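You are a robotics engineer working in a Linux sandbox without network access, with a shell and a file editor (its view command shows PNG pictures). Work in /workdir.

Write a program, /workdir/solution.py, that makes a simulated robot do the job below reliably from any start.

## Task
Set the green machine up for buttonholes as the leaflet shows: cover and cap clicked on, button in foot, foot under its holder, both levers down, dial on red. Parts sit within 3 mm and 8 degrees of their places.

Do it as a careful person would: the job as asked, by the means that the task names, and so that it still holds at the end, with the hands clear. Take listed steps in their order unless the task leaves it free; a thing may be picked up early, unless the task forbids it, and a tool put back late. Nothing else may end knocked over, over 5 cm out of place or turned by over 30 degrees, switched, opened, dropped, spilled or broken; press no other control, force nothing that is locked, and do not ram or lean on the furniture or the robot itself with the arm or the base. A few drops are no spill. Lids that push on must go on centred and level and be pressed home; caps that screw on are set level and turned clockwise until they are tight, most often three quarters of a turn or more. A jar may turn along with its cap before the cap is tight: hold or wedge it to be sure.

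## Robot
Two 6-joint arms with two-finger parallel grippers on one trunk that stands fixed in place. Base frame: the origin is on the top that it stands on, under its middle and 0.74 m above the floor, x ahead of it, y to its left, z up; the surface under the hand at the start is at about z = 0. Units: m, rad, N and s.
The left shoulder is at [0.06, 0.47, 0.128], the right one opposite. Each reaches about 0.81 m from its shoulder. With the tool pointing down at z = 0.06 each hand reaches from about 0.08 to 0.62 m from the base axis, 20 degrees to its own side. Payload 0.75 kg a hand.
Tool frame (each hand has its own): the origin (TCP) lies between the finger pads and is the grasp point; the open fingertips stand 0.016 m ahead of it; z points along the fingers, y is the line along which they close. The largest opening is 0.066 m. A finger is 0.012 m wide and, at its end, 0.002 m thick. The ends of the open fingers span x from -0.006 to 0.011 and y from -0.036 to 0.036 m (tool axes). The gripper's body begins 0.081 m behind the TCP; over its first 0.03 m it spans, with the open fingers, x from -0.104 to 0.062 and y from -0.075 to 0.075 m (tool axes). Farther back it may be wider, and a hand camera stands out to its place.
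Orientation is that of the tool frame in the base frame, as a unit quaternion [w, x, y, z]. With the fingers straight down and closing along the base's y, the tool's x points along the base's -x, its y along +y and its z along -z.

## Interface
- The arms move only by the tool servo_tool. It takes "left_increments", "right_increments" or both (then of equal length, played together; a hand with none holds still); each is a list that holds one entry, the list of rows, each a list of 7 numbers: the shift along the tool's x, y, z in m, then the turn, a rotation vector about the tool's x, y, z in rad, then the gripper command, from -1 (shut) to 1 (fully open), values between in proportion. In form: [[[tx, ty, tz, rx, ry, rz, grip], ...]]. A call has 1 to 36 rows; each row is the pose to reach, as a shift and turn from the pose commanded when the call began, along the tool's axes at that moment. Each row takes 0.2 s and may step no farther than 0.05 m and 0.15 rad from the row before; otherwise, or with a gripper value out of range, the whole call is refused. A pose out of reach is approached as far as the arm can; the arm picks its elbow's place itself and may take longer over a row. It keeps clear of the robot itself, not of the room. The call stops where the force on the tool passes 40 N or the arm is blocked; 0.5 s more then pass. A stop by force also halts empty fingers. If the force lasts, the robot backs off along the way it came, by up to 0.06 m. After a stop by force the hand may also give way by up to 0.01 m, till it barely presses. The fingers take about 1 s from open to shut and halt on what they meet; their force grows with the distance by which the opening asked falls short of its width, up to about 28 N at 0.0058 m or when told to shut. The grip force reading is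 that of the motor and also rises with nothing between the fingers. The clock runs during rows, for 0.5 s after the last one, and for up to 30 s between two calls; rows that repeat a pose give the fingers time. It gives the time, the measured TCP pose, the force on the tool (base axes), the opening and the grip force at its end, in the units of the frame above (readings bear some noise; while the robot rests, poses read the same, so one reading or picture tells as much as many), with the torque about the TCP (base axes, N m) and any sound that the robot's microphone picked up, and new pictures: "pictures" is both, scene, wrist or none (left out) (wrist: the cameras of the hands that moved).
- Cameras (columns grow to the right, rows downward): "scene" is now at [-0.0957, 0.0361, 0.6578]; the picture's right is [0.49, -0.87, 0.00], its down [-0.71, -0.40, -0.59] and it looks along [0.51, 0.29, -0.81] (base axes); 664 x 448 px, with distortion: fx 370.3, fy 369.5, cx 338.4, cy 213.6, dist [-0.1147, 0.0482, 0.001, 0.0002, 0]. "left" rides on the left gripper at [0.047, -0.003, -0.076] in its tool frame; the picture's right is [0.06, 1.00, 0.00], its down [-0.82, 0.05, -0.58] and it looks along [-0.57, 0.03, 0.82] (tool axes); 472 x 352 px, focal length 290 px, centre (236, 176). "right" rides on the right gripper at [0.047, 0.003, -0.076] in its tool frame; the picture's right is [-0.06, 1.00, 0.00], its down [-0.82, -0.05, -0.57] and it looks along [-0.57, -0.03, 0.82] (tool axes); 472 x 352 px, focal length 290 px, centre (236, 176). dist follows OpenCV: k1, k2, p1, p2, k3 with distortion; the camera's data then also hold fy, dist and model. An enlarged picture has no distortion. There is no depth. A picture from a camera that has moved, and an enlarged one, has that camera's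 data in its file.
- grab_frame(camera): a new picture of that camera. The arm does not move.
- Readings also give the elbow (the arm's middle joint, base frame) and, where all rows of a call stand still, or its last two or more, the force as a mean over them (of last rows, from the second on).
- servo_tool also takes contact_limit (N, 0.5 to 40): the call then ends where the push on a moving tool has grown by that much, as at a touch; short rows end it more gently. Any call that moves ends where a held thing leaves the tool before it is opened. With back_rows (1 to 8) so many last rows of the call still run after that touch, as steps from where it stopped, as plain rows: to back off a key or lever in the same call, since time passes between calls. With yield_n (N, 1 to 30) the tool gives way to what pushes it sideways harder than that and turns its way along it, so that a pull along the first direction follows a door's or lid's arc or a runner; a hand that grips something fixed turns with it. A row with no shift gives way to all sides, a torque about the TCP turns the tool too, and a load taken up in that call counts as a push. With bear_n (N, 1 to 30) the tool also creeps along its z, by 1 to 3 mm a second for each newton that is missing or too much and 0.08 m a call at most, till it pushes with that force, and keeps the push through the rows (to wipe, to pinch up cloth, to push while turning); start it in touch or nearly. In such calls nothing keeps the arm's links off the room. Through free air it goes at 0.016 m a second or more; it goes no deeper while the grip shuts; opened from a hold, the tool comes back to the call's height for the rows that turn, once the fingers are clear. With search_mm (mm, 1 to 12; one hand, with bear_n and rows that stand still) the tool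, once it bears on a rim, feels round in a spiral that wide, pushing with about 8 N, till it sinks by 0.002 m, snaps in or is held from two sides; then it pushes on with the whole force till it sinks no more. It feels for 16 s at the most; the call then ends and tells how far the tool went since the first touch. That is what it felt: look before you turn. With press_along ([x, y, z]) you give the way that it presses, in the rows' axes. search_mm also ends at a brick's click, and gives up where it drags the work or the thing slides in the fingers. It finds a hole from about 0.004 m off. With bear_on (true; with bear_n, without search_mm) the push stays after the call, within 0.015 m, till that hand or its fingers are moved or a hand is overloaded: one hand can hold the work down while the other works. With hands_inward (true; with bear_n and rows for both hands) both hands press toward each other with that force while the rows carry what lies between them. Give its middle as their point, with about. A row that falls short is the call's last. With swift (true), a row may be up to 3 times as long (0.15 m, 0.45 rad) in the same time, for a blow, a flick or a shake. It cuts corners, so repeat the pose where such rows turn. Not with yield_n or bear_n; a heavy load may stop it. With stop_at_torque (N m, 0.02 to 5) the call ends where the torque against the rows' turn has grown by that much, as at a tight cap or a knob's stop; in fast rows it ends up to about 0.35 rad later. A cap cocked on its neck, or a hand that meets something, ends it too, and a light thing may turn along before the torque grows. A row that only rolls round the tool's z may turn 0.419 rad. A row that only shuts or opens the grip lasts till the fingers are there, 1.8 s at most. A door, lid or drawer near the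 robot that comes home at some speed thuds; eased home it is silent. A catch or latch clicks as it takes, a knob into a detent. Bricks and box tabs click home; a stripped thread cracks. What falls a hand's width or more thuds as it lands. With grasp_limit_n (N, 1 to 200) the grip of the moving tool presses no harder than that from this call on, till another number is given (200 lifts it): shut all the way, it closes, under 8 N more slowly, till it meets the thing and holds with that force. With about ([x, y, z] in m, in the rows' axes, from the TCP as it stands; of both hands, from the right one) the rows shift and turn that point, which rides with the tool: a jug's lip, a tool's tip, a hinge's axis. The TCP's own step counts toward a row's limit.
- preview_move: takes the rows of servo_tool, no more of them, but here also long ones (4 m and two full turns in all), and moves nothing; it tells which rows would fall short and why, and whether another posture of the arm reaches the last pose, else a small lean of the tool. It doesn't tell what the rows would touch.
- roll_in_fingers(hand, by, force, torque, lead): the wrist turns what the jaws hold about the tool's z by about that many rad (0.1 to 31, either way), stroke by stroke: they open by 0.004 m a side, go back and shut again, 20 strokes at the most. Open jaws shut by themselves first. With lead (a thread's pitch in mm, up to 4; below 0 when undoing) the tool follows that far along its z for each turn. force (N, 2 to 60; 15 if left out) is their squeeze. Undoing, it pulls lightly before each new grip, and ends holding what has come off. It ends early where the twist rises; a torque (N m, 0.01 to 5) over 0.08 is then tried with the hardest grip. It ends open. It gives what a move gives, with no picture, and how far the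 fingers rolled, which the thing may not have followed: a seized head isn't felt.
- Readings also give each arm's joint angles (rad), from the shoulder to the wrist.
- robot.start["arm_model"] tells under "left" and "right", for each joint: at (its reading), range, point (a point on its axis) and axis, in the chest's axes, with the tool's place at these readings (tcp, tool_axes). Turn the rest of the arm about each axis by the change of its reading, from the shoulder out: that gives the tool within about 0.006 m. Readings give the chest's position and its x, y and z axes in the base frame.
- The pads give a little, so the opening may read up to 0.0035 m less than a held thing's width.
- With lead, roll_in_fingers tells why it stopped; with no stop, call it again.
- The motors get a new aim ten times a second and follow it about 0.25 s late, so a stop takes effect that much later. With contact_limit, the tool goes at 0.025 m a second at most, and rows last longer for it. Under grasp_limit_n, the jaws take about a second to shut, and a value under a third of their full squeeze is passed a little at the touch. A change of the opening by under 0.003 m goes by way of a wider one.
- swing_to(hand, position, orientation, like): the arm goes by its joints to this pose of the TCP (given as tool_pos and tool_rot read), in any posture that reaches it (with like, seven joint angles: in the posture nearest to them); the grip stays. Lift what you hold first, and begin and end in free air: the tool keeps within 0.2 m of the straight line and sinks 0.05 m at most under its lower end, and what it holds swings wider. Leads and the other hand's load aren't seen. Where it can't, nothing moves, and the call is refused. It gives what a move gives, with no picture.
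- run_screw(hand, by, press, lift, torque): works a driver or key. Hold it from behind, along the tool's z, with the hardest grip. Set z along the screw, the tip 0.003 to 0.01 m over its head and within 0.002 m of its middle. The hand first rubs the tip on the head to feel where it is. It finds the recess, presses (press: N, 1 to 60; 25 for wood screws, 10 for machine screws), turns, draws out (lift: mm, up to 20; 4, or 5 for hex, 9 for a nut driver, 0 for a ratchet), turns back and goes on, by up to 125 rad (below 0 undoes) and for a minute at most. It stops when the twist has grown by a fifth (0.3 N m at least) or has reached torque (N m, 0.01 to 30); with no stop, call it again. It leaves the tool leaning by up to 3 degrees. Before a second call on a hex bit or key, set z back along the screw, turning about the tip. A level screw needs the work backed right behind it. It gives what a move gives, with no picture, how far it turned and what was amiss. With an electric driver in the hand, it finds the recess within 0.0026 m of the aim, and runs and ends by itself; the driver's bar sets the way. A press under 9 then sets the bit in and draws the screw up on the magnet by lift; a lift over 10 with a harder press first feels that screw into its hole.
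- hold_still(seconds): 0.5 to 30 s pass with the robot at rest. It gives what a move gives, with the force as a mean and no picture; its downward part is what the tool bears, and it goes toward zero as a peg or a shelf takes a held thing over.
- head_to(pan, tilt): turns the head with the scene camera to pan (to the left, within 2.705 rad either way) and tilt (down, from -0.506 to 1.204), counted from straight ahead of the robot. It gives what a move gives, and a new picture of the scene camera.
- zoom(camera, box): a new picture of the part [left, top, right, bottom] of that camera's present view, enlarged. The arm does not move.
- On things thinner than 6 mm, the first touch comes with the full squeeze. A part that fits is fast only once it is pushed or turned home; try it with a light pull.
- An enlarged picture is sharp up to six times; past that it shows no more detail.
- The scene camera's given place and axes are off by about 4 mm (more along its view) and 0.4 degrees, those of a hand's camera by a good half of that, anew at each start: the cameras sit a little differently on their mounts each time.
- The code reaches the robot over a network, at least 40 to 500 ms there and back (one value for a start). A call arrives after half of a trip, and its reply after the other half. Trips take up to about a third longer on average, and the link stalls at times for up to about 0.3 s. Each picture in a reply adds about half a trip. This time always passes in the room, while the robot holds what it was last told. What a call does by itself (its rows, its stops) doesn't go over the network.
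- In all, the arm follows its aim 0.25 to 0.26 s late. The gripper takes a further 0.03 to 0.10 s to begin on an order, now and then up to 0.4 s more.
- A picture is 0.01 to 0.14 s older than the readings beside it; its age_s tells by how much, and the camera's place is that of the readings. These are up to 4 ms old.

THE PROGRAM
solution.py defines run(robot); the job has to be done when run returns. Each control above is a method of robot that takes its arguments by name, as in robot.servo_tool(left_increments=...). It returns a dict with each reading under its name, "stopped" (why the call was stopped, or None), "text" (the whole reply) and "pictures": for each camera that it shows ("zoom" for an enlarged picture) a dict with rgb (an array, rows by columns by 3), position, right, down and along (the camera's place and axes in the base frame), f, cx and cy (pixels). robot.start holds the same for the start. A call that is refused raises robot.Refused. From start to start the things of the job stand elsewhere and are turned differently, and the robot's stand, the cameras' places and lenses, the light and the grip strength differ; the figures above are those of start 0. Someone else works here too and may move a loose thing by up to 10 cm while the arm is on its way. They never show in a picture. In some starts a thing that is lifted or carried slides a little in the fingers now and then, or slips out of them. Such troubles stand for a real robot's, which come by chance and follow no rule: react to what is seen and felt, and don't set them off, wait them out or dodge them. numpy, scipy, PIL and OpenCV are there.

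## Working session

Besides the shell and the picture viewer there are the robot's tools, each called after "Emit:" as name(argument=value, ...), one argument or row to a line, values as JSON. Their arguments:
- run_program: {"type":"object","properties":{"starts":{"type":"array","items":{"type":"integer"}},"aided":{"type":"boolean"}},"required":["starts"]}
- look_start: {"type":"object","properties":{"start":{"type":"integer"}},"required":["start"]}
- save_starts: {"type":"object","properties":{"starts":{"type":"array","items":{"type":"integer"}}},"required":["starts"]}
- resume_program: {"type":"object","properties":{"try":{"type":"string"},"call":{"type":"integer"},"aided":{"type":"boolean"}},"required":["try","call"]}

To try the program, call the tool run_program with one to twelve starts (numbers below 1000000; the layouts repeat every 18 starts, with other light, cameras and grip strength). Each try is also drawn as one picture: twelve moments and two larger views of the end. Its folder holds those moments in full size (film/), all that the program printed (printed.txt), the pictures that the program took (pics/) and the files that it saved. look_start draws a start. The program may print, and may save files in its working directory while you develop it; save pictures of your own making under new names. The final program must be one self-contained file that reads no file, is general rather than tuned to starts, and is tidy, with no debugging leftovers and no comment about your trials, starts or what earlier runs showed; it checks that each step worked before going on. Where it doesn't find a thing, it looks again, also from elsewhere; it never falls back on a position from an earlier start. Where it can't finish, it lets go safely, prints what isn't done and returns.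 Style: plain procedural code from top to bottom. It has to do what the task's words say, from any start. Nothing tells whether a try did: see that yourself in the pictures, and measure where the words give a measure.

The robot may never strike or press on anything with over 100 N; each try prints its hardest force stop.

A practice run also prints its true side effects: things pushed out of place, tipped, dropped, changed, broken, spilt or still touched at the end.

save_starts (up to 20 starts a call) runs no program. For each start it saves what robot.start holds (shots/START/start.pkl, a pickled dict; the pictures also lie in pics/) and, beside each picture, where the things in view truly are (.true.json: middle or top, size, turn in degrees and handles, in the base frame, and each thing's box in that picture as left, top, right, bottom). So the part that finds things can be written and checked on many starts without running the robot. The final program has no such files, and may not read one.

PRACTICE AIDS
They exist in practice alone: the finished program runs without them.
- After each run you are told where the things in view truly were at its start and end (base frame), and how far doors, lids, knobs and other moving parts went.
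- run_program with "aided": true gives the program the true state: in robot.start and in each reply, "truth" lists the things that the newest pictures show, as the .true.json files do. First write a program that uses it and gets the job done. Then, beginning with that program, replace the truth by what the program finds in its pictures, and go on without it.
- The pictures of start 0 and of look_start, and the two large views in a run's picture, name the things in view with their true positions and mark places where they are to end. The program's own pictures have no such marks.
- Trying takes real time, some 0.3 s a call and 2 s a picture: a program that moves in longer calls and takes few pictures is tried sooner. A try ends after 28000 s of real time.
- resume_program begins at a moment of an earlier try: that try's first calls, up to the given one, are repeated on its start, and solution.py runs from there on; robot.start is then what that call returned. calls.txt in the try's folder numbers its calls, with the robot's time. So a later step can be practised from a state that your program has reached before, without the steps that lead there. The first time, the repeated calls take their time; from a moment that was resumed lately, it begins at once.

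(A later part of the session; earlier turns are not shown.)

```bash
cd /workdir; wc -l src/*.py; cat mk.sh; cat dev/ed.py
```

```text
    64 src/a_geom.py
   311 src/b_edges.py
    41 src/c_kin.py
    70 src/d_parts.py
    44 src/e_machine.py
   169 src/f_survey.py
   115 src/g_bulk.py
   371 src/h_move.py
   211 src/i_look.py
   147 src/j_plan.py
   438 src/k_hands.py
   125 src/l_controls.py
    74 src/m_run.py
  2180 total
cat src/[a-y]_*.py dev/base3.py ${1:-dev/t.py} > solution.py
def sub(f, old, new, count=1):
    p='/workdir/src/'+f if '/' not in f else f; s=open(p).read()
    assert s.count(old)>=1, (f, old[:60])
    assert count!=1 or s.count(old)==1, (f, 'many', old[:60])
    open(p,'w').write(s.replace(old,new))
def func(f, name, new):
    import re
    p='/workdir/src/'+f if '/' not in f else f; s=open(p).read()
    m=re.search(r'^def %s\(.*?(?=^\S|\Z)'%name, s[s.index('def %s('%name):].replace('def %s('%name,'def %s('%name,1), re.S|re.M)
    a=s.index('\ndef %s('%name)+1; m=re.search(r'\n+(?=\S)|\n*\Z', s[a:]); b=a+m.start()
    open(p,'w').write(s[:a]+new.strip('\n')+s[b:])
```

```bash
cd /workdir; cat src/i_look.py src/j_plan.py
```

```text
# ---------------------------------------------------------------- looking

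def aim_view(hand, view):
    arm = arms[hand]
    view['camera'] = tool_pose(hand) @ arm['mount']
    view['screens'] = obstacles(('stands', 'others'))
    if arm['load']:
        view['screens'].append((SHAPES[arm['load']], tool_pose(hand) @ arm['hold']))


def find_mount(hand, picture):
    """Finds how the hand's camera sits, from the fingers that it sees."""
    arm, view, shape = arms[hand], make_view(picture, MOUNT[hand]), fingers(arms[hand]['gap'])
    free = freedoms(MOUNT[hand][:3, 3], (0.002, 0.002, 0.003), 0.004, MOUNT[hand][:3, :3])
    T, met = fit(view, shape, np.eye(4), free, 26, spread(view, shape, np.eye(4), free, 40), 8)[:2]
    if met > arm['mount_met']:
        arm.update(mount=inv(T) @ MOUNT[hand], mount_met=met)


def hand_view(hand, picture=None):
    """A picture of the hand's camera, with the fingers masked."""
    arm, picture = arms[hand], picture or take_readings(robot.grab_frame(camera=hand))['pictures'][hand]
    if arm['mount_met'] < 0.85 and arm['grip'] > 0.95 and not done:
        find_mount(hand, picture)
    view = make_view(picture, np.eye(4))
    aim_view(hand, view)
    view['mask'] = covered(view, [(fingers(arm['gap']), tool_pose(hand))])
    return view


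def start_up(given):
    global robot
    robot = given
    things.clear()
    things['stands'] = np.eye(4)
    misses.clear()
    done.clear()
    for hand in OTHER:
        arms[hand] = {'off': np.zeros(8), 'behind': -PLAY, 'ahead': PLAY, 'load': None, 'barred': [], 'nearer': 0.0}
    take_readings(robot.start)
    for hand, arm in arms.items():
        arm.update(aim=arm['q'], seen_at=arm['q'], grip=min(1.0, 2 * arm['gap'] / WIDEST - 1), mount=MOUNT[hand], mount_met=0.5)
        hand_view(hand, robot.start['pictures'].get(hand))


def sight(hand, view, name, own=np.zeros((6, 0)), least=0.5, turns=0, starts=40):
    """Fits a thing that may be off by its own freedoms, and turned any way if turns are to be tried.
    If it shows, both its pose and the arm's true angles are put right. Gives how well it fits."""
    arm, shape, T = arms[hand], SHAPES[name], things[name]
    middle = outline(view, shape, T)[0]
    if len(middle) < 24:
        return 0.0
    drift = 0.04 + 0.12 * min(np.abs(arm['q'] - arm['seen_at']).max(), 1.0)
    root = np.linalg.cholesky(arm['doubt'] + np.diag((OFF_DOUBT * drift) ** 2))
    free = np.hstack([-np.hstack([joint_twists(hand, true_joints(hand)), np.eye(6)[:, :2]]) @ root, own])
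    reach = np.clip(3 * np.linalg.norm(pixel_motion(view, middle.mean(0, keepdims=True), free)[0], 2), 10, 110)
    found, met, x, doubt = fit(view, shape, T, free, reach, spread(view, shape, T, free, starts), 4 + starts // 30)
    if turns and met > 0.2:
        T = T @ pose(turn=Z * yaw_of(inv(found) @ best_turn(view, shape, found, turns)[0]))
        found, met, x, doubt = refine([view], shape, T, free, x)
    if met >= least:
        arm.update(off=arm['off'] + root @ x[:8], doubt=root @ doubt[:8, :8] @ root.T, seen_at=arm['q'])
        things[name] = displaced(T, own @ x[8:])
        nudge(hand, things[name] @ inv(found) @ view['camera'] @ inv(arm['mount']))
        aim_view(hand, view)
    return met


def nudge(hand, T):
    """Takes this for the tool's true pose."""
    for _ in range(2):
        now = tool_pose(hand)
        miss = np.r_[(T - now)[:3, 3], turn_of(T @ inv(now))]
        arms[hand]['off'] = arms[hand]['off'] + np.r_[np.linalg.solve(tool_moves(hand, true_joints(hand)), miss), 0, 0]


def scene_view(pan=0.45, tilt=0.98):
    picture = take_readings(robot.head_to(pan=pan, tilt=tilt))['pictures']['scene']
    return make_view(picture, camera_of(picture))


def enlarged(wide, place, f=1150):
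    """The part of the scene camera's view round a place, enlarged."""
    size = np.array(wide['rgb'].shape[1::-1])
    part = np.round(size * wide['f'] / f)
    low = np.clip(project(wide, place) - part / 2, 0, size - part).astype(int)
    picture = robot.zoom(camera='scene', box=[*low.tolist(), *(low + part).astype(int).tolist()])['pictures']['zoom']
    return make_view(picture, camera_of(picture))


def table_view(wide, more=()):
    return stitched(wide, [enlarged(wide, (x, y, 0)) for x, y in ((0.12, 0.1), (0.14, 0.38), (0.38, 0.14), (0.38, 0.42))] + list(more))


def find_fixtures():
    """Finds the machine and the leaflet. Gives a sharp view of the table."""
    for pan, tilt in ((0.45, 0.98), (0.3, 0.85), (0.6, 0.8)):
        wide = scene_view(pan, tilt)
        machine, met = seek_fixture(wide, 'machine', (0.2, 0.46), (-0.1, 0.21))
        if met > 0.45:
            break
    else:
        raise Trouble('the machine was not found')
    view = table_view(wide, [enlarged(wide, apply(machine, (0.06, -0.075, 0.15)), 950)])
    things['machine'] = fit(cropped(view, SHAPES['machine'], machine, 30), SHAPES['machine'], machine, level_freedoms(machine, 0.004, 0.02), 16)[0]
    things['others'] = things['machine']
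    for name in CONTROLS:
        set_control(name, 0)
    wide.update(mask=covered(wide, [(SHAPES['machine'], things['machine'])], 2), cache={})
    leaflet, met = seek_fixture(wide, 'leaflet', (0.45, 0.71), (0.1, 0.46), LEAFLET_SLANT)
    if met > 0.45:
        things['leaflet'] = leaflet
    return view


def loose_parts():
    return [name for name in PARTS if name not in done and name not in [arm['load'] for arm in arms.values()]]


def unplaced_parts():
    return [name for name in loose_parts() if name not in things]


def on_machine(name):
    return things[name][2, 3] > 0.03


def lose(name):
    """Notes that a part is not where it was thought to be."""
    misses.append((name, things.pop(name)[:3, 3]))
    return Trouble('the %s is not where it was' % name)


def stands_on(upper, lower):
    return upper != lower and distances(SHAPES[lower], apply(inv(things[lower]), things[upper][None, :3, 3] + 0.001 * Z))[0] < 0.004


def find_parts(view, names, allowed=on_table, strictness=1.0):
    """Seeks these parts all over a view."""
    for name in names:
        T, met = seek(view, name, {other: T for other, T in things.items() if other not in ('stands', 'others')}, allowed)
        if met > strictness * SURE.get(name, 0.47):
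            things[name] = T
    for name in names:
        if name in things and 'cover' in things and things[name][2, 3] < MM and stands_on(name, 'cover'):
            things[name] = pose(on_level(view, project(view, things[name][:3, 3]), 2.5 * MM), things[name][:3, :3])
    on_rest = [name for name in LEVELS if name in things and abs(things[name][2, 3] - 14 * MM) < MM]
    if set(on_rest) & set(names):
        if len(on_rest) == 2:
            x, y, _ = (things['felt'] - things['button'])[:3, 3]
            things['rest'] = pose(turn=Z * np.arctan2(-x, y))
        if 'rest' in things:
            things['rest'] = pose(things[on_rest[0]][:3, 3], things['rest'][:3, :3]) @ pose((0, 0.0623 * (on_rest[0] == 'button'), -14 * MM))


def look_at_machine(hand, place, heading, lean):
    """Takes the tool to a pose by the machine (mm, degrees) if it can. Gives the view and whether the machine showed in it."""
    T = things['machine'] @ pose(np.array(place) * MM, tool_axes(heading * DEG, lean * DEG))
    q = solve(hand, T)
    if q is None or room_at(hand, q, hand_balls(hand), obstacles()).min() < 0.01:
        return None, False
    go(hand, T)
    view = hand_view(hand)
    return view, sight(hand, view, 'machine', least=0.58, starts=180) >= 0.58


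def get_bearings(hand):
    """Finds out how the arm's true angles lie off the read ones, by looking at the machine."""
    lookouts = {'left': [((-75, 45, 150), 140, -25), ((-45, 70, 200), -55, 20), ((-75, -10, 140), 180, -40)],
                'right': [((-85, -190, 200), -140, -35), ((-70, -170, 270), 50, 20), ((20, -170, 310), -135, -25)]}
    seen = set()
    arms[hand]['doubt'] = np.diag(OFF_DOUBT ** 2)
    for lookout in lookouts[hand] * 2:
        if len(seen) < 2 and lookout not in seen and look_at_machine(hand, *lookout)[1]:
            seen.add(lookout)
    if not seen:
        raise Trouble('the %s hand did not see the machine' % hand)


def search():
    """Seeks the parts whose places are not known with the hand's camera, behind the machine and all over the table."""
    for lookout in (((116, 88, 300), -45, 15), ((150, 40, 330), -70, 25), ((0, 130, 250), -20, 0), ((0, 300, 250), 0, 0),
                    ((-90, 60, 250), -60, 0), ((-130, 230, 250), -90, 0), ((-70, 400, 250), 30, 0)):
        if unplaced_parts() and (view := look_at_machine('left', *lookout)[0]):
            find_parts(view, unplaced_parts())


def gone(view, name):
    """Whether the view shows that a part no longer stands where it did."""
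    shape, T = SHAPES[name], things[name]
    part = {**cropped(view, shape, T, 30), 'screens': obstacles(('stands', 'others'))}
    return not on_machine(name) and shown(part, shape, T) > 0.6 and fit(part, shape, T, level_freedoms(T, 0.004, 0.03), 12, tries=2)[1] < 0.48


def survey():
    """Looks whether the loose parts stand where they did, and seeks those that do not. For one that shows nowhere
    for sure the likeliest place is taken at which the hand has not yet looked in vain."""
    for hand in OTHER:
        park(hand)
    view = table_view(scene_view())
    for name in loose_parts():
        if name in things and gone(view, name):
            del things[name]
    find_parts(view, unplaced_parts())
    search()
    for name in unplaced_parts():
        vain = np.array([place for other, place in misses if other == name] + [(9, 9, 9)])
        if len(vain) % 4:
            find_parts(view, [name], lambda places: on_table(places) & (np.linalg.norm(places[:, None] - vain, axis=2).min(1) > 0.02), 0.6)


# ---------------------------------------------------------------- choosing grips and places

# Where the fingertips take a part, and how wide it is there (mm).
GRIPS = {'basket': ((0, 0, 9), 35), 'bobbin': ((0, 0, 8.5), 20), 'cover': ((-16.2, 0, 5.5), 26.2), 'cam': ((0, 0, 9.5), 35.4),
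         'spindle': ((0, 0, 14), 26), 'felt': ((0, 0, 0), 28), 'reel': ((0, 0, 36), 29.4), 'cap': ((0, 0, 7.5), 16.2),
         'foot': ((-57, 0, 3.5), 21), 'button': ((0, 0, 0.8), 20)}
SIDES, ENDS, ALL_ROUND = (0, 180), (90, 270), range(0, 360, 20)
OTHER_GRIPS = {'foot': [(SIDES, (-18, 0, 0.8), 21), (SIDES, (26, 0, 0.8), 21), (ENDS, (-57.2, 0, 3.5), 16.3), (ENDS, (62.7, 0, 3.7), 5.5)],
               'cover': [(ENDS, (-16.2, 0, 5), 5.7)], 'spindle': [(ALL_ROUND, (0, 0, 72), 5.4)]}
KEYED = ('basket', 'cover', 'cam', 'foot')
FLAT_SIDED = ('cover', 'foot')

# A part's place on the machine (the button's on the foot), the heights above it at which it enters and is let go, and from where it comes (mm).
SEATS = {'basket': ((0, 0, FLOOR), 4.4, 0, (-15, 0, 42)), 'bobbin': ((0, 0, FLOOR + 1.5), 12.5, 5.5, (-15, 0, 42)),
         'cover': ((0, 0, BED - 2.6), 2.7, 0, (-25, 0, 22)), 'cam': ((45.2, -96.1, TOP + 0.3), 10, 0, (0, 0, 30)),
         'spindle': ((47, -190, TOP - 12.5), 12.5, 0, (0, 0, 35)), 'felt': ((47, -190, TOP + 8.1), 69.4, 0, (0, 0, 90)),
         'reel': ((47, -190, TOP + 12.1), 65.4, 0, (0, 0, 85)), 'cap': ((47, -190, TOP + 66.1), 11.4, 0, (0, 0, 32)),
         'foot': ((71.9, 0, BED), 0.5, 0.8, (0, 65, 8)), 'button': ((49.5, 0, 2.9), 3.9, 9, (0, 15, 28))}

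# The hands, headings and leans with which a part can be put on the machine, the best first.
AT_WELL = [('left', 180, -35), ('left', 180, -30), ('left', 180, -40)]
ON_TOP = [('right', heading, lean) for lean in (-25, -32) for heading in (-135, -150, -120, -165, -105, 180, -90)]
PLACINGS = {'basket': AT_WELL, 'bobbin': AT_WELL, 'cover': AT_WELL, 'foot': [('left', 180, -42), ('left', 180, -47)],
            'cam': [('left', heading, lean) for lean in (-35, -42) for heading in (120, 135, 105, 150, 90, 165, 75)] + ON_TOP,
            'spindle': ON_TOP, 'felt': ON_TOP, 'reel': ON_TOP, 'cap': ON_TOP,
            'button': [('left', heading, lean) for lean in (-35, -32, -29, -26) for heading in (60, 65, 70, 75, 80)]}
BENEATH = {'bobbin': ['basket'], 'felt': ['spindle'], 'button': ['foot']}
CATCHES = {'cover': 2.5, 'cap': 15}
HOVER, SPARE_GAP = 0.05, 0.013


def seat_of(name):
    return things['foot' if name == 'button' else 'machine'] @ pose(np.array(SEATS[name][0]) * MM)


def seat_ways(name):
    """The heights over its seat at which a part enters and is let go, and the way from the seat to where it comes from."""
    _, entry, release, away = SEATS[name]
    return entry * MM, release * MM, things['machine'][:3, :3] @ away * MM


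def tip_pose(point, heading, lean):
    """The tool's pose with the lowest part of the fingertips at a point (mm, degrees)."""
    tip = TIP + X * 2.5 * MM * np.clip(lean / 25, -1, 1)
    return pose(np.array(point) * MM, tool_axes(heading * DEG, lean * DEG)) @ pose(-tip)


def heading_of(T):
    return np.arctan2(-T[0, 1], T[1, 1])


def lean_of(T):
    return np.arctan2(-T[2, 0], -T[2, 2])


def backed(T, by=HOVER):
    return T @ pose(-Z * by)


def leeway(hand, poses, gaps, but=(), spare=0.1):
    """How much more room than it needs the empty hand has at these poses; the need grows from the fingertips backward."""
    qs = [solve(hand, T, spare) for T in poses]
    if any(q is None or q[2] < JOINT_LOW[2] + 2 * spare for q in qs) or np.abs(np.diff(qs + qs[:1], axis=0)[:-1]).max(initial=0) > 0.9:
        return -1.0
    balls, around_it = np.vstack([BODY, *map(finger_balls, np.atleast_1d(gaps))]), obstacles(but)
    need = np.r_[np.clip(0.14 * (0.01 - balls[:, 2]), 0, 0.01), 0.01]
    return min((room_at(hand, q, balls, around_it, -0.007) - need).min() for q in qs)


def pick_room(hand, name, grasp, width, but=()):
    return leeway(hand, [grasp, backed(grasp, 0.02), backed(grasp), shifted(grasp, 0.03 * Z)], (width, width + SPARE_GAP), (name, *but))


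def placings(name):
    """Those of a part's placings for which there is room now."""
    (point, width), (entry, release, away), found = GRIPS[name], seat_ways(name), []
    for hand, heading, lean in PLACINGS[name]:
        T = seat_of(name) @ tip_pose(point, heading, lean)
        poses = [shifted(T, by) for by in (Z * release, Z * max(entry, release), away)]
        found.append((min(leeway(hand, poses, (width + 4) * MM, [name] + BENEATH.get(name, [])), 0), (hand, heading, lean)))
    least = max(max(room for room, _ in found) - (0.0012 if name == 'button' else 0.004), -0.008)
    return [way for room, way in found if room >= least]


def best_pick(name, place, grips, but=()):
    """Of these grips (hand, heading on the part, lean, point, width), the best at a place; with its worth."""
    best = (-1.0, None)
    for rank, (hand, heading, lean, point, width) in enumerate(grips):
        grasp = place @ tip_pose(point, heading, lean)
        room = pick_room(hand, name, grasp, width * MM, but)
        if room > -0.001:
            q = solve(hand, grasp)
            worth = 1 + min(room, 0.004) * 150 - 0.3 * rank / len(grips) - 0.1 * abs(q[3]) - 0.04 * np.abs(q - arms[hand]['q']).sum()
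            if name in LEVELS:
                worth += 200 * np.clip(leeway(hand, [shifted(grasp, -0.003 * Z)], (width * MM, width * MM + 0.006), [name]), -0.004, 0)
            pick = {'hand': hand, 'grasp': grasp, 'point': np.array(point) * MM, 'width': width * MM, 'grip': grips[rank]}
            best = max(best, (worth, pick), key=lambda find: find[0])
    return best


def fitting_grips(name):
    """The grips on a part with which it can be put on the machine."""
    ways = placings(name)
    if not ways:
        raise Trouble('no room to put the %s on the machine' % name)
    if name not in KEYED:
        ways = [(hand, heading, lean) for hand, lean in dict.fromkeys(way[::2] for way in ways) for heading in range(0, 360, 15)]
    return [way + GRIPS[name] for way in ways]


def free_places(name, near):
    """Poses at which a part could stand on the table, clear of the rest, the nearest to a point first."""
    places, around_it = np.mgrid[0.1:0.42:0.03, -0.15:0.46:0.03, 0:1].reshape(3, -1).T, obstacles([name])
    places = places[room_for(np.column_stack([places + 0.005 * Z, np.zeros(len(places))]), around_it, -1) > 0.045]
    for place in places[np.argsort(np.linalg.norm(places - near, axis=1))]:
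        for turn in (0, -45, 45, -90, 90) if name in KEYED else (0,):
            T = pose(place, Z * turn * DEG)
            if room_for(moved_balls(T, part_balls(name)), around_it, -1).min() > 0.02:
                yield T


def stand_for(name, hand, hold, width, then):
    """Where a part that is held so can be put down and, if grips are given, be taken again with one of them."""
    near = (0.25, 0.36, 0) if not then else (0.19, -0.03, 0) if 'right' in (hand, then[0][0]) else (0.22, 0.2, 0)
    for _, T in zip(range(120), free_places(name, near)):
        turns = [T] if name in KEYED else [T @ pose(turn=Z * a * DEG) for a in range(0, 360, 30)]
        room, T = max(((min(pick_room(hand, name, turn @ inv(hold), width), 0.002), turn) for turn in turns), key=lambda find: find[0])
        if room > 0 and (not then or best_pick(name, T, then)[0] > 0.9):
            return T
    return None


def plan_pick(name, then):
    """A grip for a part: one of the wanted ones if it can be had, else one from which they can be reached."""
    pick = best_pick(name, things[name], then)[1]
    if pick:
        return {**pick, 'fits': True}
    for headings, point, width in [(SIDES if name in FLAT_SIDED else ALL_ROUND, *GRIPS[name])] + OTHER_GRIPS.get(name, []):
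        for hand in OTHER:
            grips = [(hand, heading, lean, point, width) for lean in (-12, 0, -25, 15, -38, 30, -44) for heading in headings]
            while pick := best_pick(name, things[name], grips)[1]:
                if stand_for(name, hand, inv(pick['grasp']) @ things[name], pick['width'], then) is not None:
                    return {**pick, 'fits': False}
                grips = [grip for grip in grips if grip[2] != pick['grip'][2]]
    return None
```

```bash
cd /workdir; cat src/k_hands.py
```

```text
# ---------------------------------------------------------------- taking a part

def part_pose(hand):
    return tool_pose(hand) @ arms[hand]['hold']


def spot(hand, name):
    """Looks at a loose part from near by and puts its pose right, also if it has been moved a little way."""
    view, before = hand_view(hand), things[name]
    if name in LEVELS and 'rest' in things:
        sight(hand, view, 'rest', level_freedoms(things['rest'], 0.003, 0.03))
    for _ in range(2):
        own = level_freedoms(things[name], 0.003, 0.06 if SYMMETRY.get(name, 1) else 0)
        if sight(hand, view, name, own, 0.5, 72 if name in ('basket', 'cam', 'bobbin', 'button') else 0) >= 0.5:
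            return
        if things[name] is before:
            find_parts(view, [name], lambda places: np.linalg.norm(places - before[:3, 3], axis=1) < 0.12)
    raise lose(name)


def feel(hand, view, lost=False):
    """Finds how the part lies in the fingers, in which it may have slid or turned."""
    arm, tool = arms[hand], tool_pose(hand)
    name, T, pivot = arm['load'], tool @ arm['gripped'], apply(tool, TIP - 0.003 * Z)
    shape = SHAPES[name]
    spin = freedoms(T[:3, 3], 0, (0, 0, 0.03 if name in KEYED else 0.1 * bool(SYMMETRY[name])), T[:3, :3])
    free = np.hstack([freedoms(pivot, (0.001, 0.0005, 0.001), (0.01, 0.02, 0.005), tool[:3, :3]), spin])
    slips = [(turned(T, tool[:3, 1] * a * DEG, pivot), abs(a) / 250) for a in range(-40, 41, 5)]
    slips += [(T @ pose(-Z * far * MM), 0.03) for far in range(6, {'spindle': 70 * lost, 'reel': 20}.get(name, 0), 6)]
    found, met = fit(view, shape, T, free, 10)[:2]
    for guesses, enough in (([(T, 0)], 0.58), (slips, 0.5)):
        plain = max(shown(view, shape, found), 0.01)
        for guess, doubt in guesses if met < enough or lost else []:
            slid, better = fit(view, shape, guess, free * 3, 30, tries=2)[:2]
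            better = better * min(1, shown(view, shape, slid) / plain) - doubt
            if better > max(met + 0.02, 0.48):
                found, met = slid, better
    if met > 0.4:
        arm['hold'] = inv(tool) @ found
    if met > 0.48 and np.dot(gap_between(T, found), (1, 0.03)) > 0.003:
        arm['gripped'] = arm['hold']
    aim_view(hand, view)
    return met


def follow_part(name, grasp, before):
    """A grip that was planned for a part at another pose."""
    return things[name] @ inv(before) @ grasp if name in KEYED else shifted(grasp, (things[name] - before)[:3, 3])


def close_on(hand, name, pick, grasp, gap):
    """Goes down to a grip and shuts the fingers. Tells whether they hold the part; if not, they draw back.
    Fingers that stop too wide have met something lower down, and those that shut too far have passed over the part."""
    arm = arms[hand]
    settle(hand, backed(grasp, 0.013), 0.0015)
    glide(hand, shifted(grasp, 0.004 * Z), 0.03)
    for again in (True, False):
        come_down(hand, grasp, 0.004, 0.001)
        relax(hand)
        hold = inv(tool_pose(hand)) @ things[name]
        set_gap(hand, 0)
        too_wide = arm['gap'] - pick['width'] + 0.001
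        if abs(too_wide) < 0.003:
            hold = shifted(hold, -Y * apply(hold, pick['point'])[1])
            arm.update(load=name, pick=pick, width=pick['width'], hold=hold, gripped=hold)
            rise(hand, 0.004)
            return True
        set_gap(hand, gap)
        rise(hand, 0.005)
        if again:
            nudge(hand, shifted(tool_pose(hand), Z * (-0.003 if too_wide > 0 else 0.002)))
    glide(hand, backed(grasp))
    return False


def take(name, then):
    """Takes a part and lifts it. Gives the hand, and whether it holds the part with one of the wanted grips."""
    for _ in range(6):
        pick = plan_pick(name, then) or make_room(name, then)
        hand, grasp, width, planned = pick['hand'], pick['grasp'], pick['width'], things[name]
        arms[hand]['grip'] = 2 * (width + SPARE_GAP) / WIDEST - 1
        go(hand, backed(grasp))
        spot(hand, name)
        moved_to = follow_part(name, grasp, planned)
        if np.dot(gap_between(moved_to, grasp), (1, 0.05)) > 0.02 or pick_room(hand, name, moved_to, width) < -0.003:
            continue
        glide(hand, backed(moved_to, 0.022))
        spot(hand, name)
        grasp = follow_part(name, grasp, planned)
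        if np.dot(gap_between(moved_to, grasp), (1, 0.05)) < 0.008 and close_on(hand, name, pick, grasp, width + SPARE_GAP):
            glide(hand, shifted(grasp, 0.03 * Z))
            feel(hand, hand_view(hand))
            return hand, pick['fits']
    lose(name)
    raise Trouble('the %s could not be taken' % name)


def make_room(name, then):
    """Moves aside a neighbour that is in the way of every grip on a part. Gives the grip that this frees."""
    near = [other for other in loose_parts() if other in things and 0 < gap_between(things[other], things[name])[0] < 0.13]
    for other in sorted(near, key=lambda other: gap_between(things[other], things[name])[0]):
        place = things.pop(other)
        helps = plan_pick(name, then)
        things[other] = place
        if helps and plan_pick(other, []):
            put_down(take(other, [])[0], [])
            if pick := plan_pick(name, then):
                return pick
    raise Trouble('no room to take the ' + name)


# ---------------------------------------------------------------- putting it down

def let_go(hand, wider):
    """Opens the fingers and draws them back."""
    arm = arms[hand]
    relax(hand)
    things[arm['load']] = part_pose(hand)
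    set_gap(hand, arm['width'] + wider)
    arm['load'] = None
    rise(hand, 0.007)
    glide(hand, backed(tool_pose(hand), 0.038), 0.035)


def put_down(hand, then):
    """Stands the held part on the table, where it can be taken with one of those grips.
    One that has turned too far in the fingers for that is laid down as it hangs."""
    arm = arms[hand]
    name, hold = arm['load'], arm['hold']
    place = stand_for(name, hand, hold, arm['width'], then)
    if place is None:
        hold = inv(tip_pose(arm['pick']['point'] / MM, *arm['pick']['grip'][1:3]))
        place = stand_for(name, hand, hold, arm['width'], [])
    if place is None:
        raise Trouble('no room to put the %s down' % name)

    def over(height):
        T = place @ inv(hold)
        return shifted(T, Z * (height - room_for(moved_balls(T @ arm['hold'], part_balls(name)), []).min()))

    go(hand, over(0.03))
    if hold is arm['hold'] and feel(hand, hand_view(hand)):
        hold = arm['hold']
    settle(hand, over(0.005), 0.003)
    dip(hand, apply(tool_pose(hand) - over(-0.002), TIP)[2], arm['hold'][:3, 3])
    let_go(hand, SPARE_GAP)
    things[name] = pose(things[name][:3, 3] * (1, 1, 0), Z * yaw_of(things[name]))
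    spot(hand, name)


def fetch(name):
    """Takes a part so that it can be put on the machine. Gives the hand."""
    for other in loose_parts() if name == 'cover' else []:
        if other in things and (stands_on(other, name) or other == 'foot' and on_machine(other)):
            put_down(take_back(other) if on_machine(other) else take(other, [])[0], [])
    if on_machine(name):
        return take_back(name)
    for _ in range(4):
        then = fitting_grips(name)
        hand, fits = take(name, then)
        if fits:
            return hand
        put_down(hand, then)
    raise Trouble('no fitting grip on the ' + name)


# ---------------------------------------------------------------- putting it on the machine

def put_room(hand, seat, spare):
    name = arms[hand]['load']
    poses = [tool_at(hand, seat, by) for by in (Z * seat_ways(name)[1], seat_ways(name)[2])]
    return min(leeway(hand, poses, arms[hand]['width'], [name] + BENEATH.get(name, []), spare), 0)


def seat_for(hand):
    """The held part's seat; a round part is turned as suits the hand."""
    name, heading = arms[hand]['load'], heading_of(inv(arms[hand]['hold']))
    turns = [0] if name in KEYED else dict.fromkeys(way[1] * DEG - heading for way in PLACINGS[name])
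    return max((seat_of(name) @ pose(turn=Z * turn) for turn in turns), key=lambda seat: put_room(hand, seat, 0.1) + put_room(hand, seat, 0.03))


def look_round(hand):
    view = hand_view(hand)
    feel(hand, view)
    sight(hand, view, 'machine')
    if arms[hand]['load'] == 'button':
        sight(hand, view, 'foot', level_freedoms(things['foot'], 0.0008, 0.015))


def tool_at(hand, seat, by):
    """The tool's pose that holds the part so far off its seat."""
    return shifted(seat, by) @ inv(arms[hand]['hold'])


def off_seat(hand, seat):
    return (part_pose(hand) - seat)[:3, 3]


def stir(hand, seat, radius, push):
    """Leads the part round in a widening spiral while it bears down."""
    start = shifted(tool_pose(hand), -Z * push)
    start[:2, 3] += (seat - part_pose(hand))[:2, 3]
    shares = np.r_[np.linspace(0.15, 1, 24), np.linspace(0.9, 0, 8)]
    path = [solve(hand, shifted(start, radius * share * np.array([np.cos(k * 0.8), np.sin(k * 0.8), 0])), 0) for k, share in enumerate(shares)]
    follow(hand, [q for q in path if q is not None], learn=False)


def insert(hand, seat, entry, release):
    """Leads the held part into its hole or onto its pin, and down to where it is let go."""
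    name = arms[hand]['load']
    goal, deep = max(release, entry - 0.008), max(entry - 0.005, (entry + release) / 2)
    glide(hand, tool_at(hand, seat, Z * max(entry + 0.009, 0.022 if name == 'basket' else 0)))
    for _ in range(4):
        glide(hand, tool_at(hand, seat, Z * (entry + 0.003)), 0.025)
        look_round(hand)
        point = arms[hand]['hold'][:3, 3]
        drift = dip_step(hand, point, off_seat(hand, seat)[2] - entry)[1]
        settle(hand, tool_at(hand, seat, Z * (entry + 0.003) - drift), 0.0005, point, 0.002)
        dip(hand, off_seat(hand, seat)[2] - goal + 0.002, point)
        if off_seat(hand, seat)[2] > deep:
            stir(hand, seat, 0.003, 0.005)
            if deep < off_seat(hand, seat)[2] < entry - 0.002:
                dip(hand, off_seat(hand, seat)[2] - goal + 0.002, point)
        if off_seat(hand, seat)[2] < deep and (name != 'cover' or np.hypot(*off_seat(hand, seat)[:2]) < 0.0016):
            break
        rise(hand, 0.005)
        glide(hand, tool_at(hand, seat, Z * (entry + 0.008)), 0.025)
    else:
        raise Trouble('the %s did not go on' % name)
    if goal > release:
        for level in np.arange(release + 0.005, goal - 0.008, 0.02)[::-1]:
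            glide(hand, tool_at(hand, seat, Z * level), 0.03, False)
        glide(hand, tool_at(hand, seat, Z * (release - 0.003)), 0.03, False)


def lay(hand, seat, release, within):
    """Brings the held part just over its place, as exactly as the camera can tell."""
    name = arms[hand]['load']
    glide(hand, tool_at(hand, seat, Z * (release + 0.003)), 0.025)
    for k in range(9):
        look_round(hand)
        if name == 'button':
            seat[:3, 3] = seat_of(name)[:3, 3]
        point = arms[hand]['hold'][:3, 3]
        if k == 0:
            come_down(hand, tool_at(hand, seat, Z * release), 0.0025, 0.0005, point)
        elif np.hypot(*off_seat(hand, seat)[:2]) < within * max(1, k / 4):
            return
        else:
            settle(hand, tool_at(hand, seat, Z * release), 0.0004, point, 0.002)
    raise Trouble('the %s did not come over its place' % name)


def locate(hand, name, doubted=False):
    """Looks where a part that was let go on the machine truly lies, and where it should; None if it does not show.
    The cover's outline is much like that of its well, so its rib counts most."""
    view, shape, seat = hand_view(hand), SHAPES[name], things[name]
    sight(hand, view, 'machine')
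    if name == 'button':
        swivel = freedoms(apply(things['foot'], -34 * MM * X), (0.001, 0.001, 0), (0, 0, 0.07))
        sight(hand, view, 'foot', swivel, starts=80)
        seat[:3, 3] = seat_of(name)[:3, 3]
    if name == 'cover':
        rib = shape['edges'][shape['edges'][:, 2] > 0.01]
        shape = {**shape, 'edges': np.vstack([shape['edges'], rib, rib])}
        view['screens'] = [screen for screen in view['screens'] if screen[0] is not SHAPES[name]]
    found, met = fit(view, shape, seat, freedoms(seat[:3, 3], (0.0015, 0.0015, 0.001), (0.02, 0.02, 0.04)), 16)[:2]
    if met < 0.62 or doubted:
        free = freedoms(seat[:3, 3], (0.005, 0.005, 0.003), (0.03, 0.03, 0.1) if name == 'cover' else (0.15, 0.15, 0.1))
        askew, better = fit(view, shape, seat, free, 55, spread(view, shape, seat, free, 120), 8)[:2]
        if better > met + (0.05 if name == 'cover' else 0.13):
            found = askew
        met = max(met, better)
    return found if met > 0.57 else None


def seated(hand, name, doubted=False):
    """Whether a part sits as it should. If not, the place where it lies is noted."""
    seat = things[name]
    found = locate(hand, name, doubted)
    if found is None:
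        go(hand, backed(tool_pose(hand), 0.03))
        found = locate(hand, name, doubted)
    if found is None:
        raise lose(name)
    off = inv(seat) @ found
    most_far, most_turn = {'button': (1.3, 180), 'foot': ((1.7, 2.6), 2.5), 'cover': (0.9, 2)}.get(name, (2.8, 7 if name in KEYED else 180))
    if np.hypot(*off[:2, 3] / most_far) < MM and off[2, 3] < 0.004 and off[2, 2] > np.cos(6 * DEG) and abs(yaw_of(off)) <= most_turn * DEG:
        return True
    things[name] = found
    return False


def back_out(hand, seat):
    """Takes the held part off the machine the way it came."""
    name = arms[hand]['load']
    entry, _, away = seat_ways(name)
    glide(hand, shifted(tool_pose(hand), Z * max(entry + 0.003 - off_seat(hand, seat)[2], 0)), 0.03, False)
    if name == 'foot':
        glide(hand, tool_at(hand, seat, away * (0.27, 0.27, 0.5)), 0.03)
        glide(hand, tool_at(hand, seat, away * (0.3, 0.3, 1)), 0.03)
    glide(hand, tool_at(hand, seat, away) if name == 'foot' else shifted(tool_pose(hand), 0.015 * Z))


def take_back(name):
    """Takes a part off the machine again, with the grip that puts it there. Gives the hand."""
    grip = next(iter(placings(name)), PLACINGS[name][0]) + GRIPS[name]
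    hand, heading, lean, point, width = grip
    pick, gap = {'point': np.array(point) * MM, 'width': width * MM, 'grip': grip}, (width + 7) * MM

    def grasp():
        turn = yaw_of(things[name if name in FLAT_SIDED else 'machine'])
        return tip_pose(apply(things[name], pick['point']) / MM, heading + turn / DEG, lean)

    arms[hand]['grip'] = 2 * gap / WIDEST - 1
    for _ in range(3):
        go(hand, backed(grasp(), 0.04))
        found = locate(hand, name, True)
        if found is None:
            break
        things[name] = found
        if close_on(hand, name, pick, grasp(), gap):
            back_out(hand, seat_of(name))
            feel(hand, hand_view(hand))
            return hand
    raise lose(name)


def put_on(hand, aside=0):
    """Puts the held part on its place on the machine and looks whether it sits; if not, it is taken up again."""
    name = arms[hand]['load']
    (entry, release, away), on_top = seat_ways(name), seat_of(name)[2, 3] > 0.2
    for tries_left in (3, 2, 1, 0):
        seat = shifted(seat_for(hand), aside)
        toward = unit(tool_at(hand, seat, 0)[:3, 2] * (1, 1, 0))
        go(hand, tool_at(hand, seat, away - toward * on_top * (0.055 if name == 'cam' else 0.04)))
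        look_round(hand)
        if put_room(hand, seat, 0.03) < -0.011:
            raise Trouble('the %s lies askew in the fingers' % name)
        try:
            if name == 'foot':
                # It passes high over the cover's edge, and then low under the holder.
                settle(hand, tool_at(hand, seat, away), 0.002)
                glide(hand, tool_at(hand, seat, away * (0.3, 0.3, 0.9)))
                look_round(hand)
                settle(hand, tool_at(hand, seat, away * (0.27, 0.27, 0.5)), 0.002, height=0.001)
            if name in ('foot', 'button'):
                lay(hand, seat, release, 0.001 if name == 'foot' else 0.0006)
            else:
                insert(hand, seat, entry, release)
        except Trouble:
            if arms[hand]['load']:
                back_out(hand, seat)
            raise
        let_go(hand, SPARE_GAP if on_top else 0.005)
        things[name] = seat
        if seated(hand, name):
            return hand
        if tries_left:
            print('the %s does not sit right and is put on anew' % name)
            hand = take_back(name)
    raise Trouble('the %s does not sit right' % name)


def shift_foot():
    """Takes up the foot, whose pin the holder has missed, and lays it a little farther to the front or to the back."""
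    hand, seat = take_back('foot'), seat_of('foot')
    put_on(hand, -seat[:3, 0] * np.sign(apply(inv(seat), things['foot'][:3, 3])[0] - 0.0005) * 0.001)


def clicked(since):
    """Whether a catch was heard to take since then, and not to come loose again."""
    heard = [sound for sound in sounds[since:] if sound in ('snap', 'click', 'pop')]
    return bool(heard) and heard[-1] != 'pop'


def press_home(hand, name, since):
    """Presses on the middle of a part with the fingertips till its catch takes."""
    top = apply(things[name], Z * CATCHES[name] * MM)
    T = tip_pose(top / MM, heading_of(tool_pose(hand)) / DEG, lean_of(tool_pose(hand)) / DEG)
    for again in (False, True, True):
        if clicked(since) or again and not seated(hand, name, True):
            break
        set_gap(hand, 0.006)
        glide(hand, shifted(T, 0.014 * Z))
        settle(hand, shifted(T, 0.007 * Z), 0.001)
        for depth in (0.006, 0.013, 0.02, 0.028):
            if not clicked(since):
                glide(hand, shifted(T, -Z * depth), 0.025, False)
        glide(hand, shifted(T, 0.008 * Z), 0.025, False)
        arms[hand]['grip'] = 0.2
        glide(hand, backed(T, 0.04))
    if not clicked(since):
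        raise Trouble('the %s did not click' % name)


def straighten_foot(hand):
    """The foot swivels under its holder at a touch. If it has, the fingertips bear on the button and lead it back."""
    for _ in range(6):
        top = apply(seat_of('button'), 5 * MM * Z)
        aside = things['machine'][:3, 1] * apply(inv(things['machine']), top)[1]
        if np.linalg.norm(aside) < 0.0018:
            return
        T = tip_pose(top / MM, heading_of(tool_pose(hand)) / DEG, lean_of(tool_pose(hand)) / DEG)
        set_gap(hand, 0.006)
        glide(hand, shifted(T, 0.012 * Z))
        settle(hand, shifted(T, 0.006 * Z), 0.001)
        dip(hand, apply(tool_pose(hand) - T, TIP)[2] + 0.004)
        start = shifted(tool_pose(hand), -0.003 * Z)
        follow(hand, line_to(hand, shifted(start, -aside - 0.001 * unit(aside)), 0.002, start) or [arms[hand]['q']], learn=False)
        relax(hand)
        rise(hand, 0.007)
        set_gap(hand, 0.03)
        glide(hand, backed(tool_pose(hand), 0.038))
        locate(hand, 'button')
    print('the foot stands a little askew')


def add_landmark(name):
    """A part on top of the machine helps from now on to see where the machine is."""
    edges = moved(SHAPES[name]['edges'][:56 if name == 'cam' else None], inv(things['machine']) @ things[name])
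    SHAPES['machine'] = {**SHAPES['machine'], 'edges': np.vstack([SHAPES['machine']['edges'], edges])}


def install(name):
    if name not in things:
        print('the %s shows nowhere on the table and is sought on the machine' % name)
        things[name] = seat_of(name)
    hand, since = fetch(name), len(sounds)
    hand = put_on(hand)
    if name in CATCHES:
        press_home(hand, name, since)
    if name == 'button':
        straighten_foot(hand)
    if name in ('cam', 'spindle', 'felt', 'reel'):
        add_landmark(name)
```

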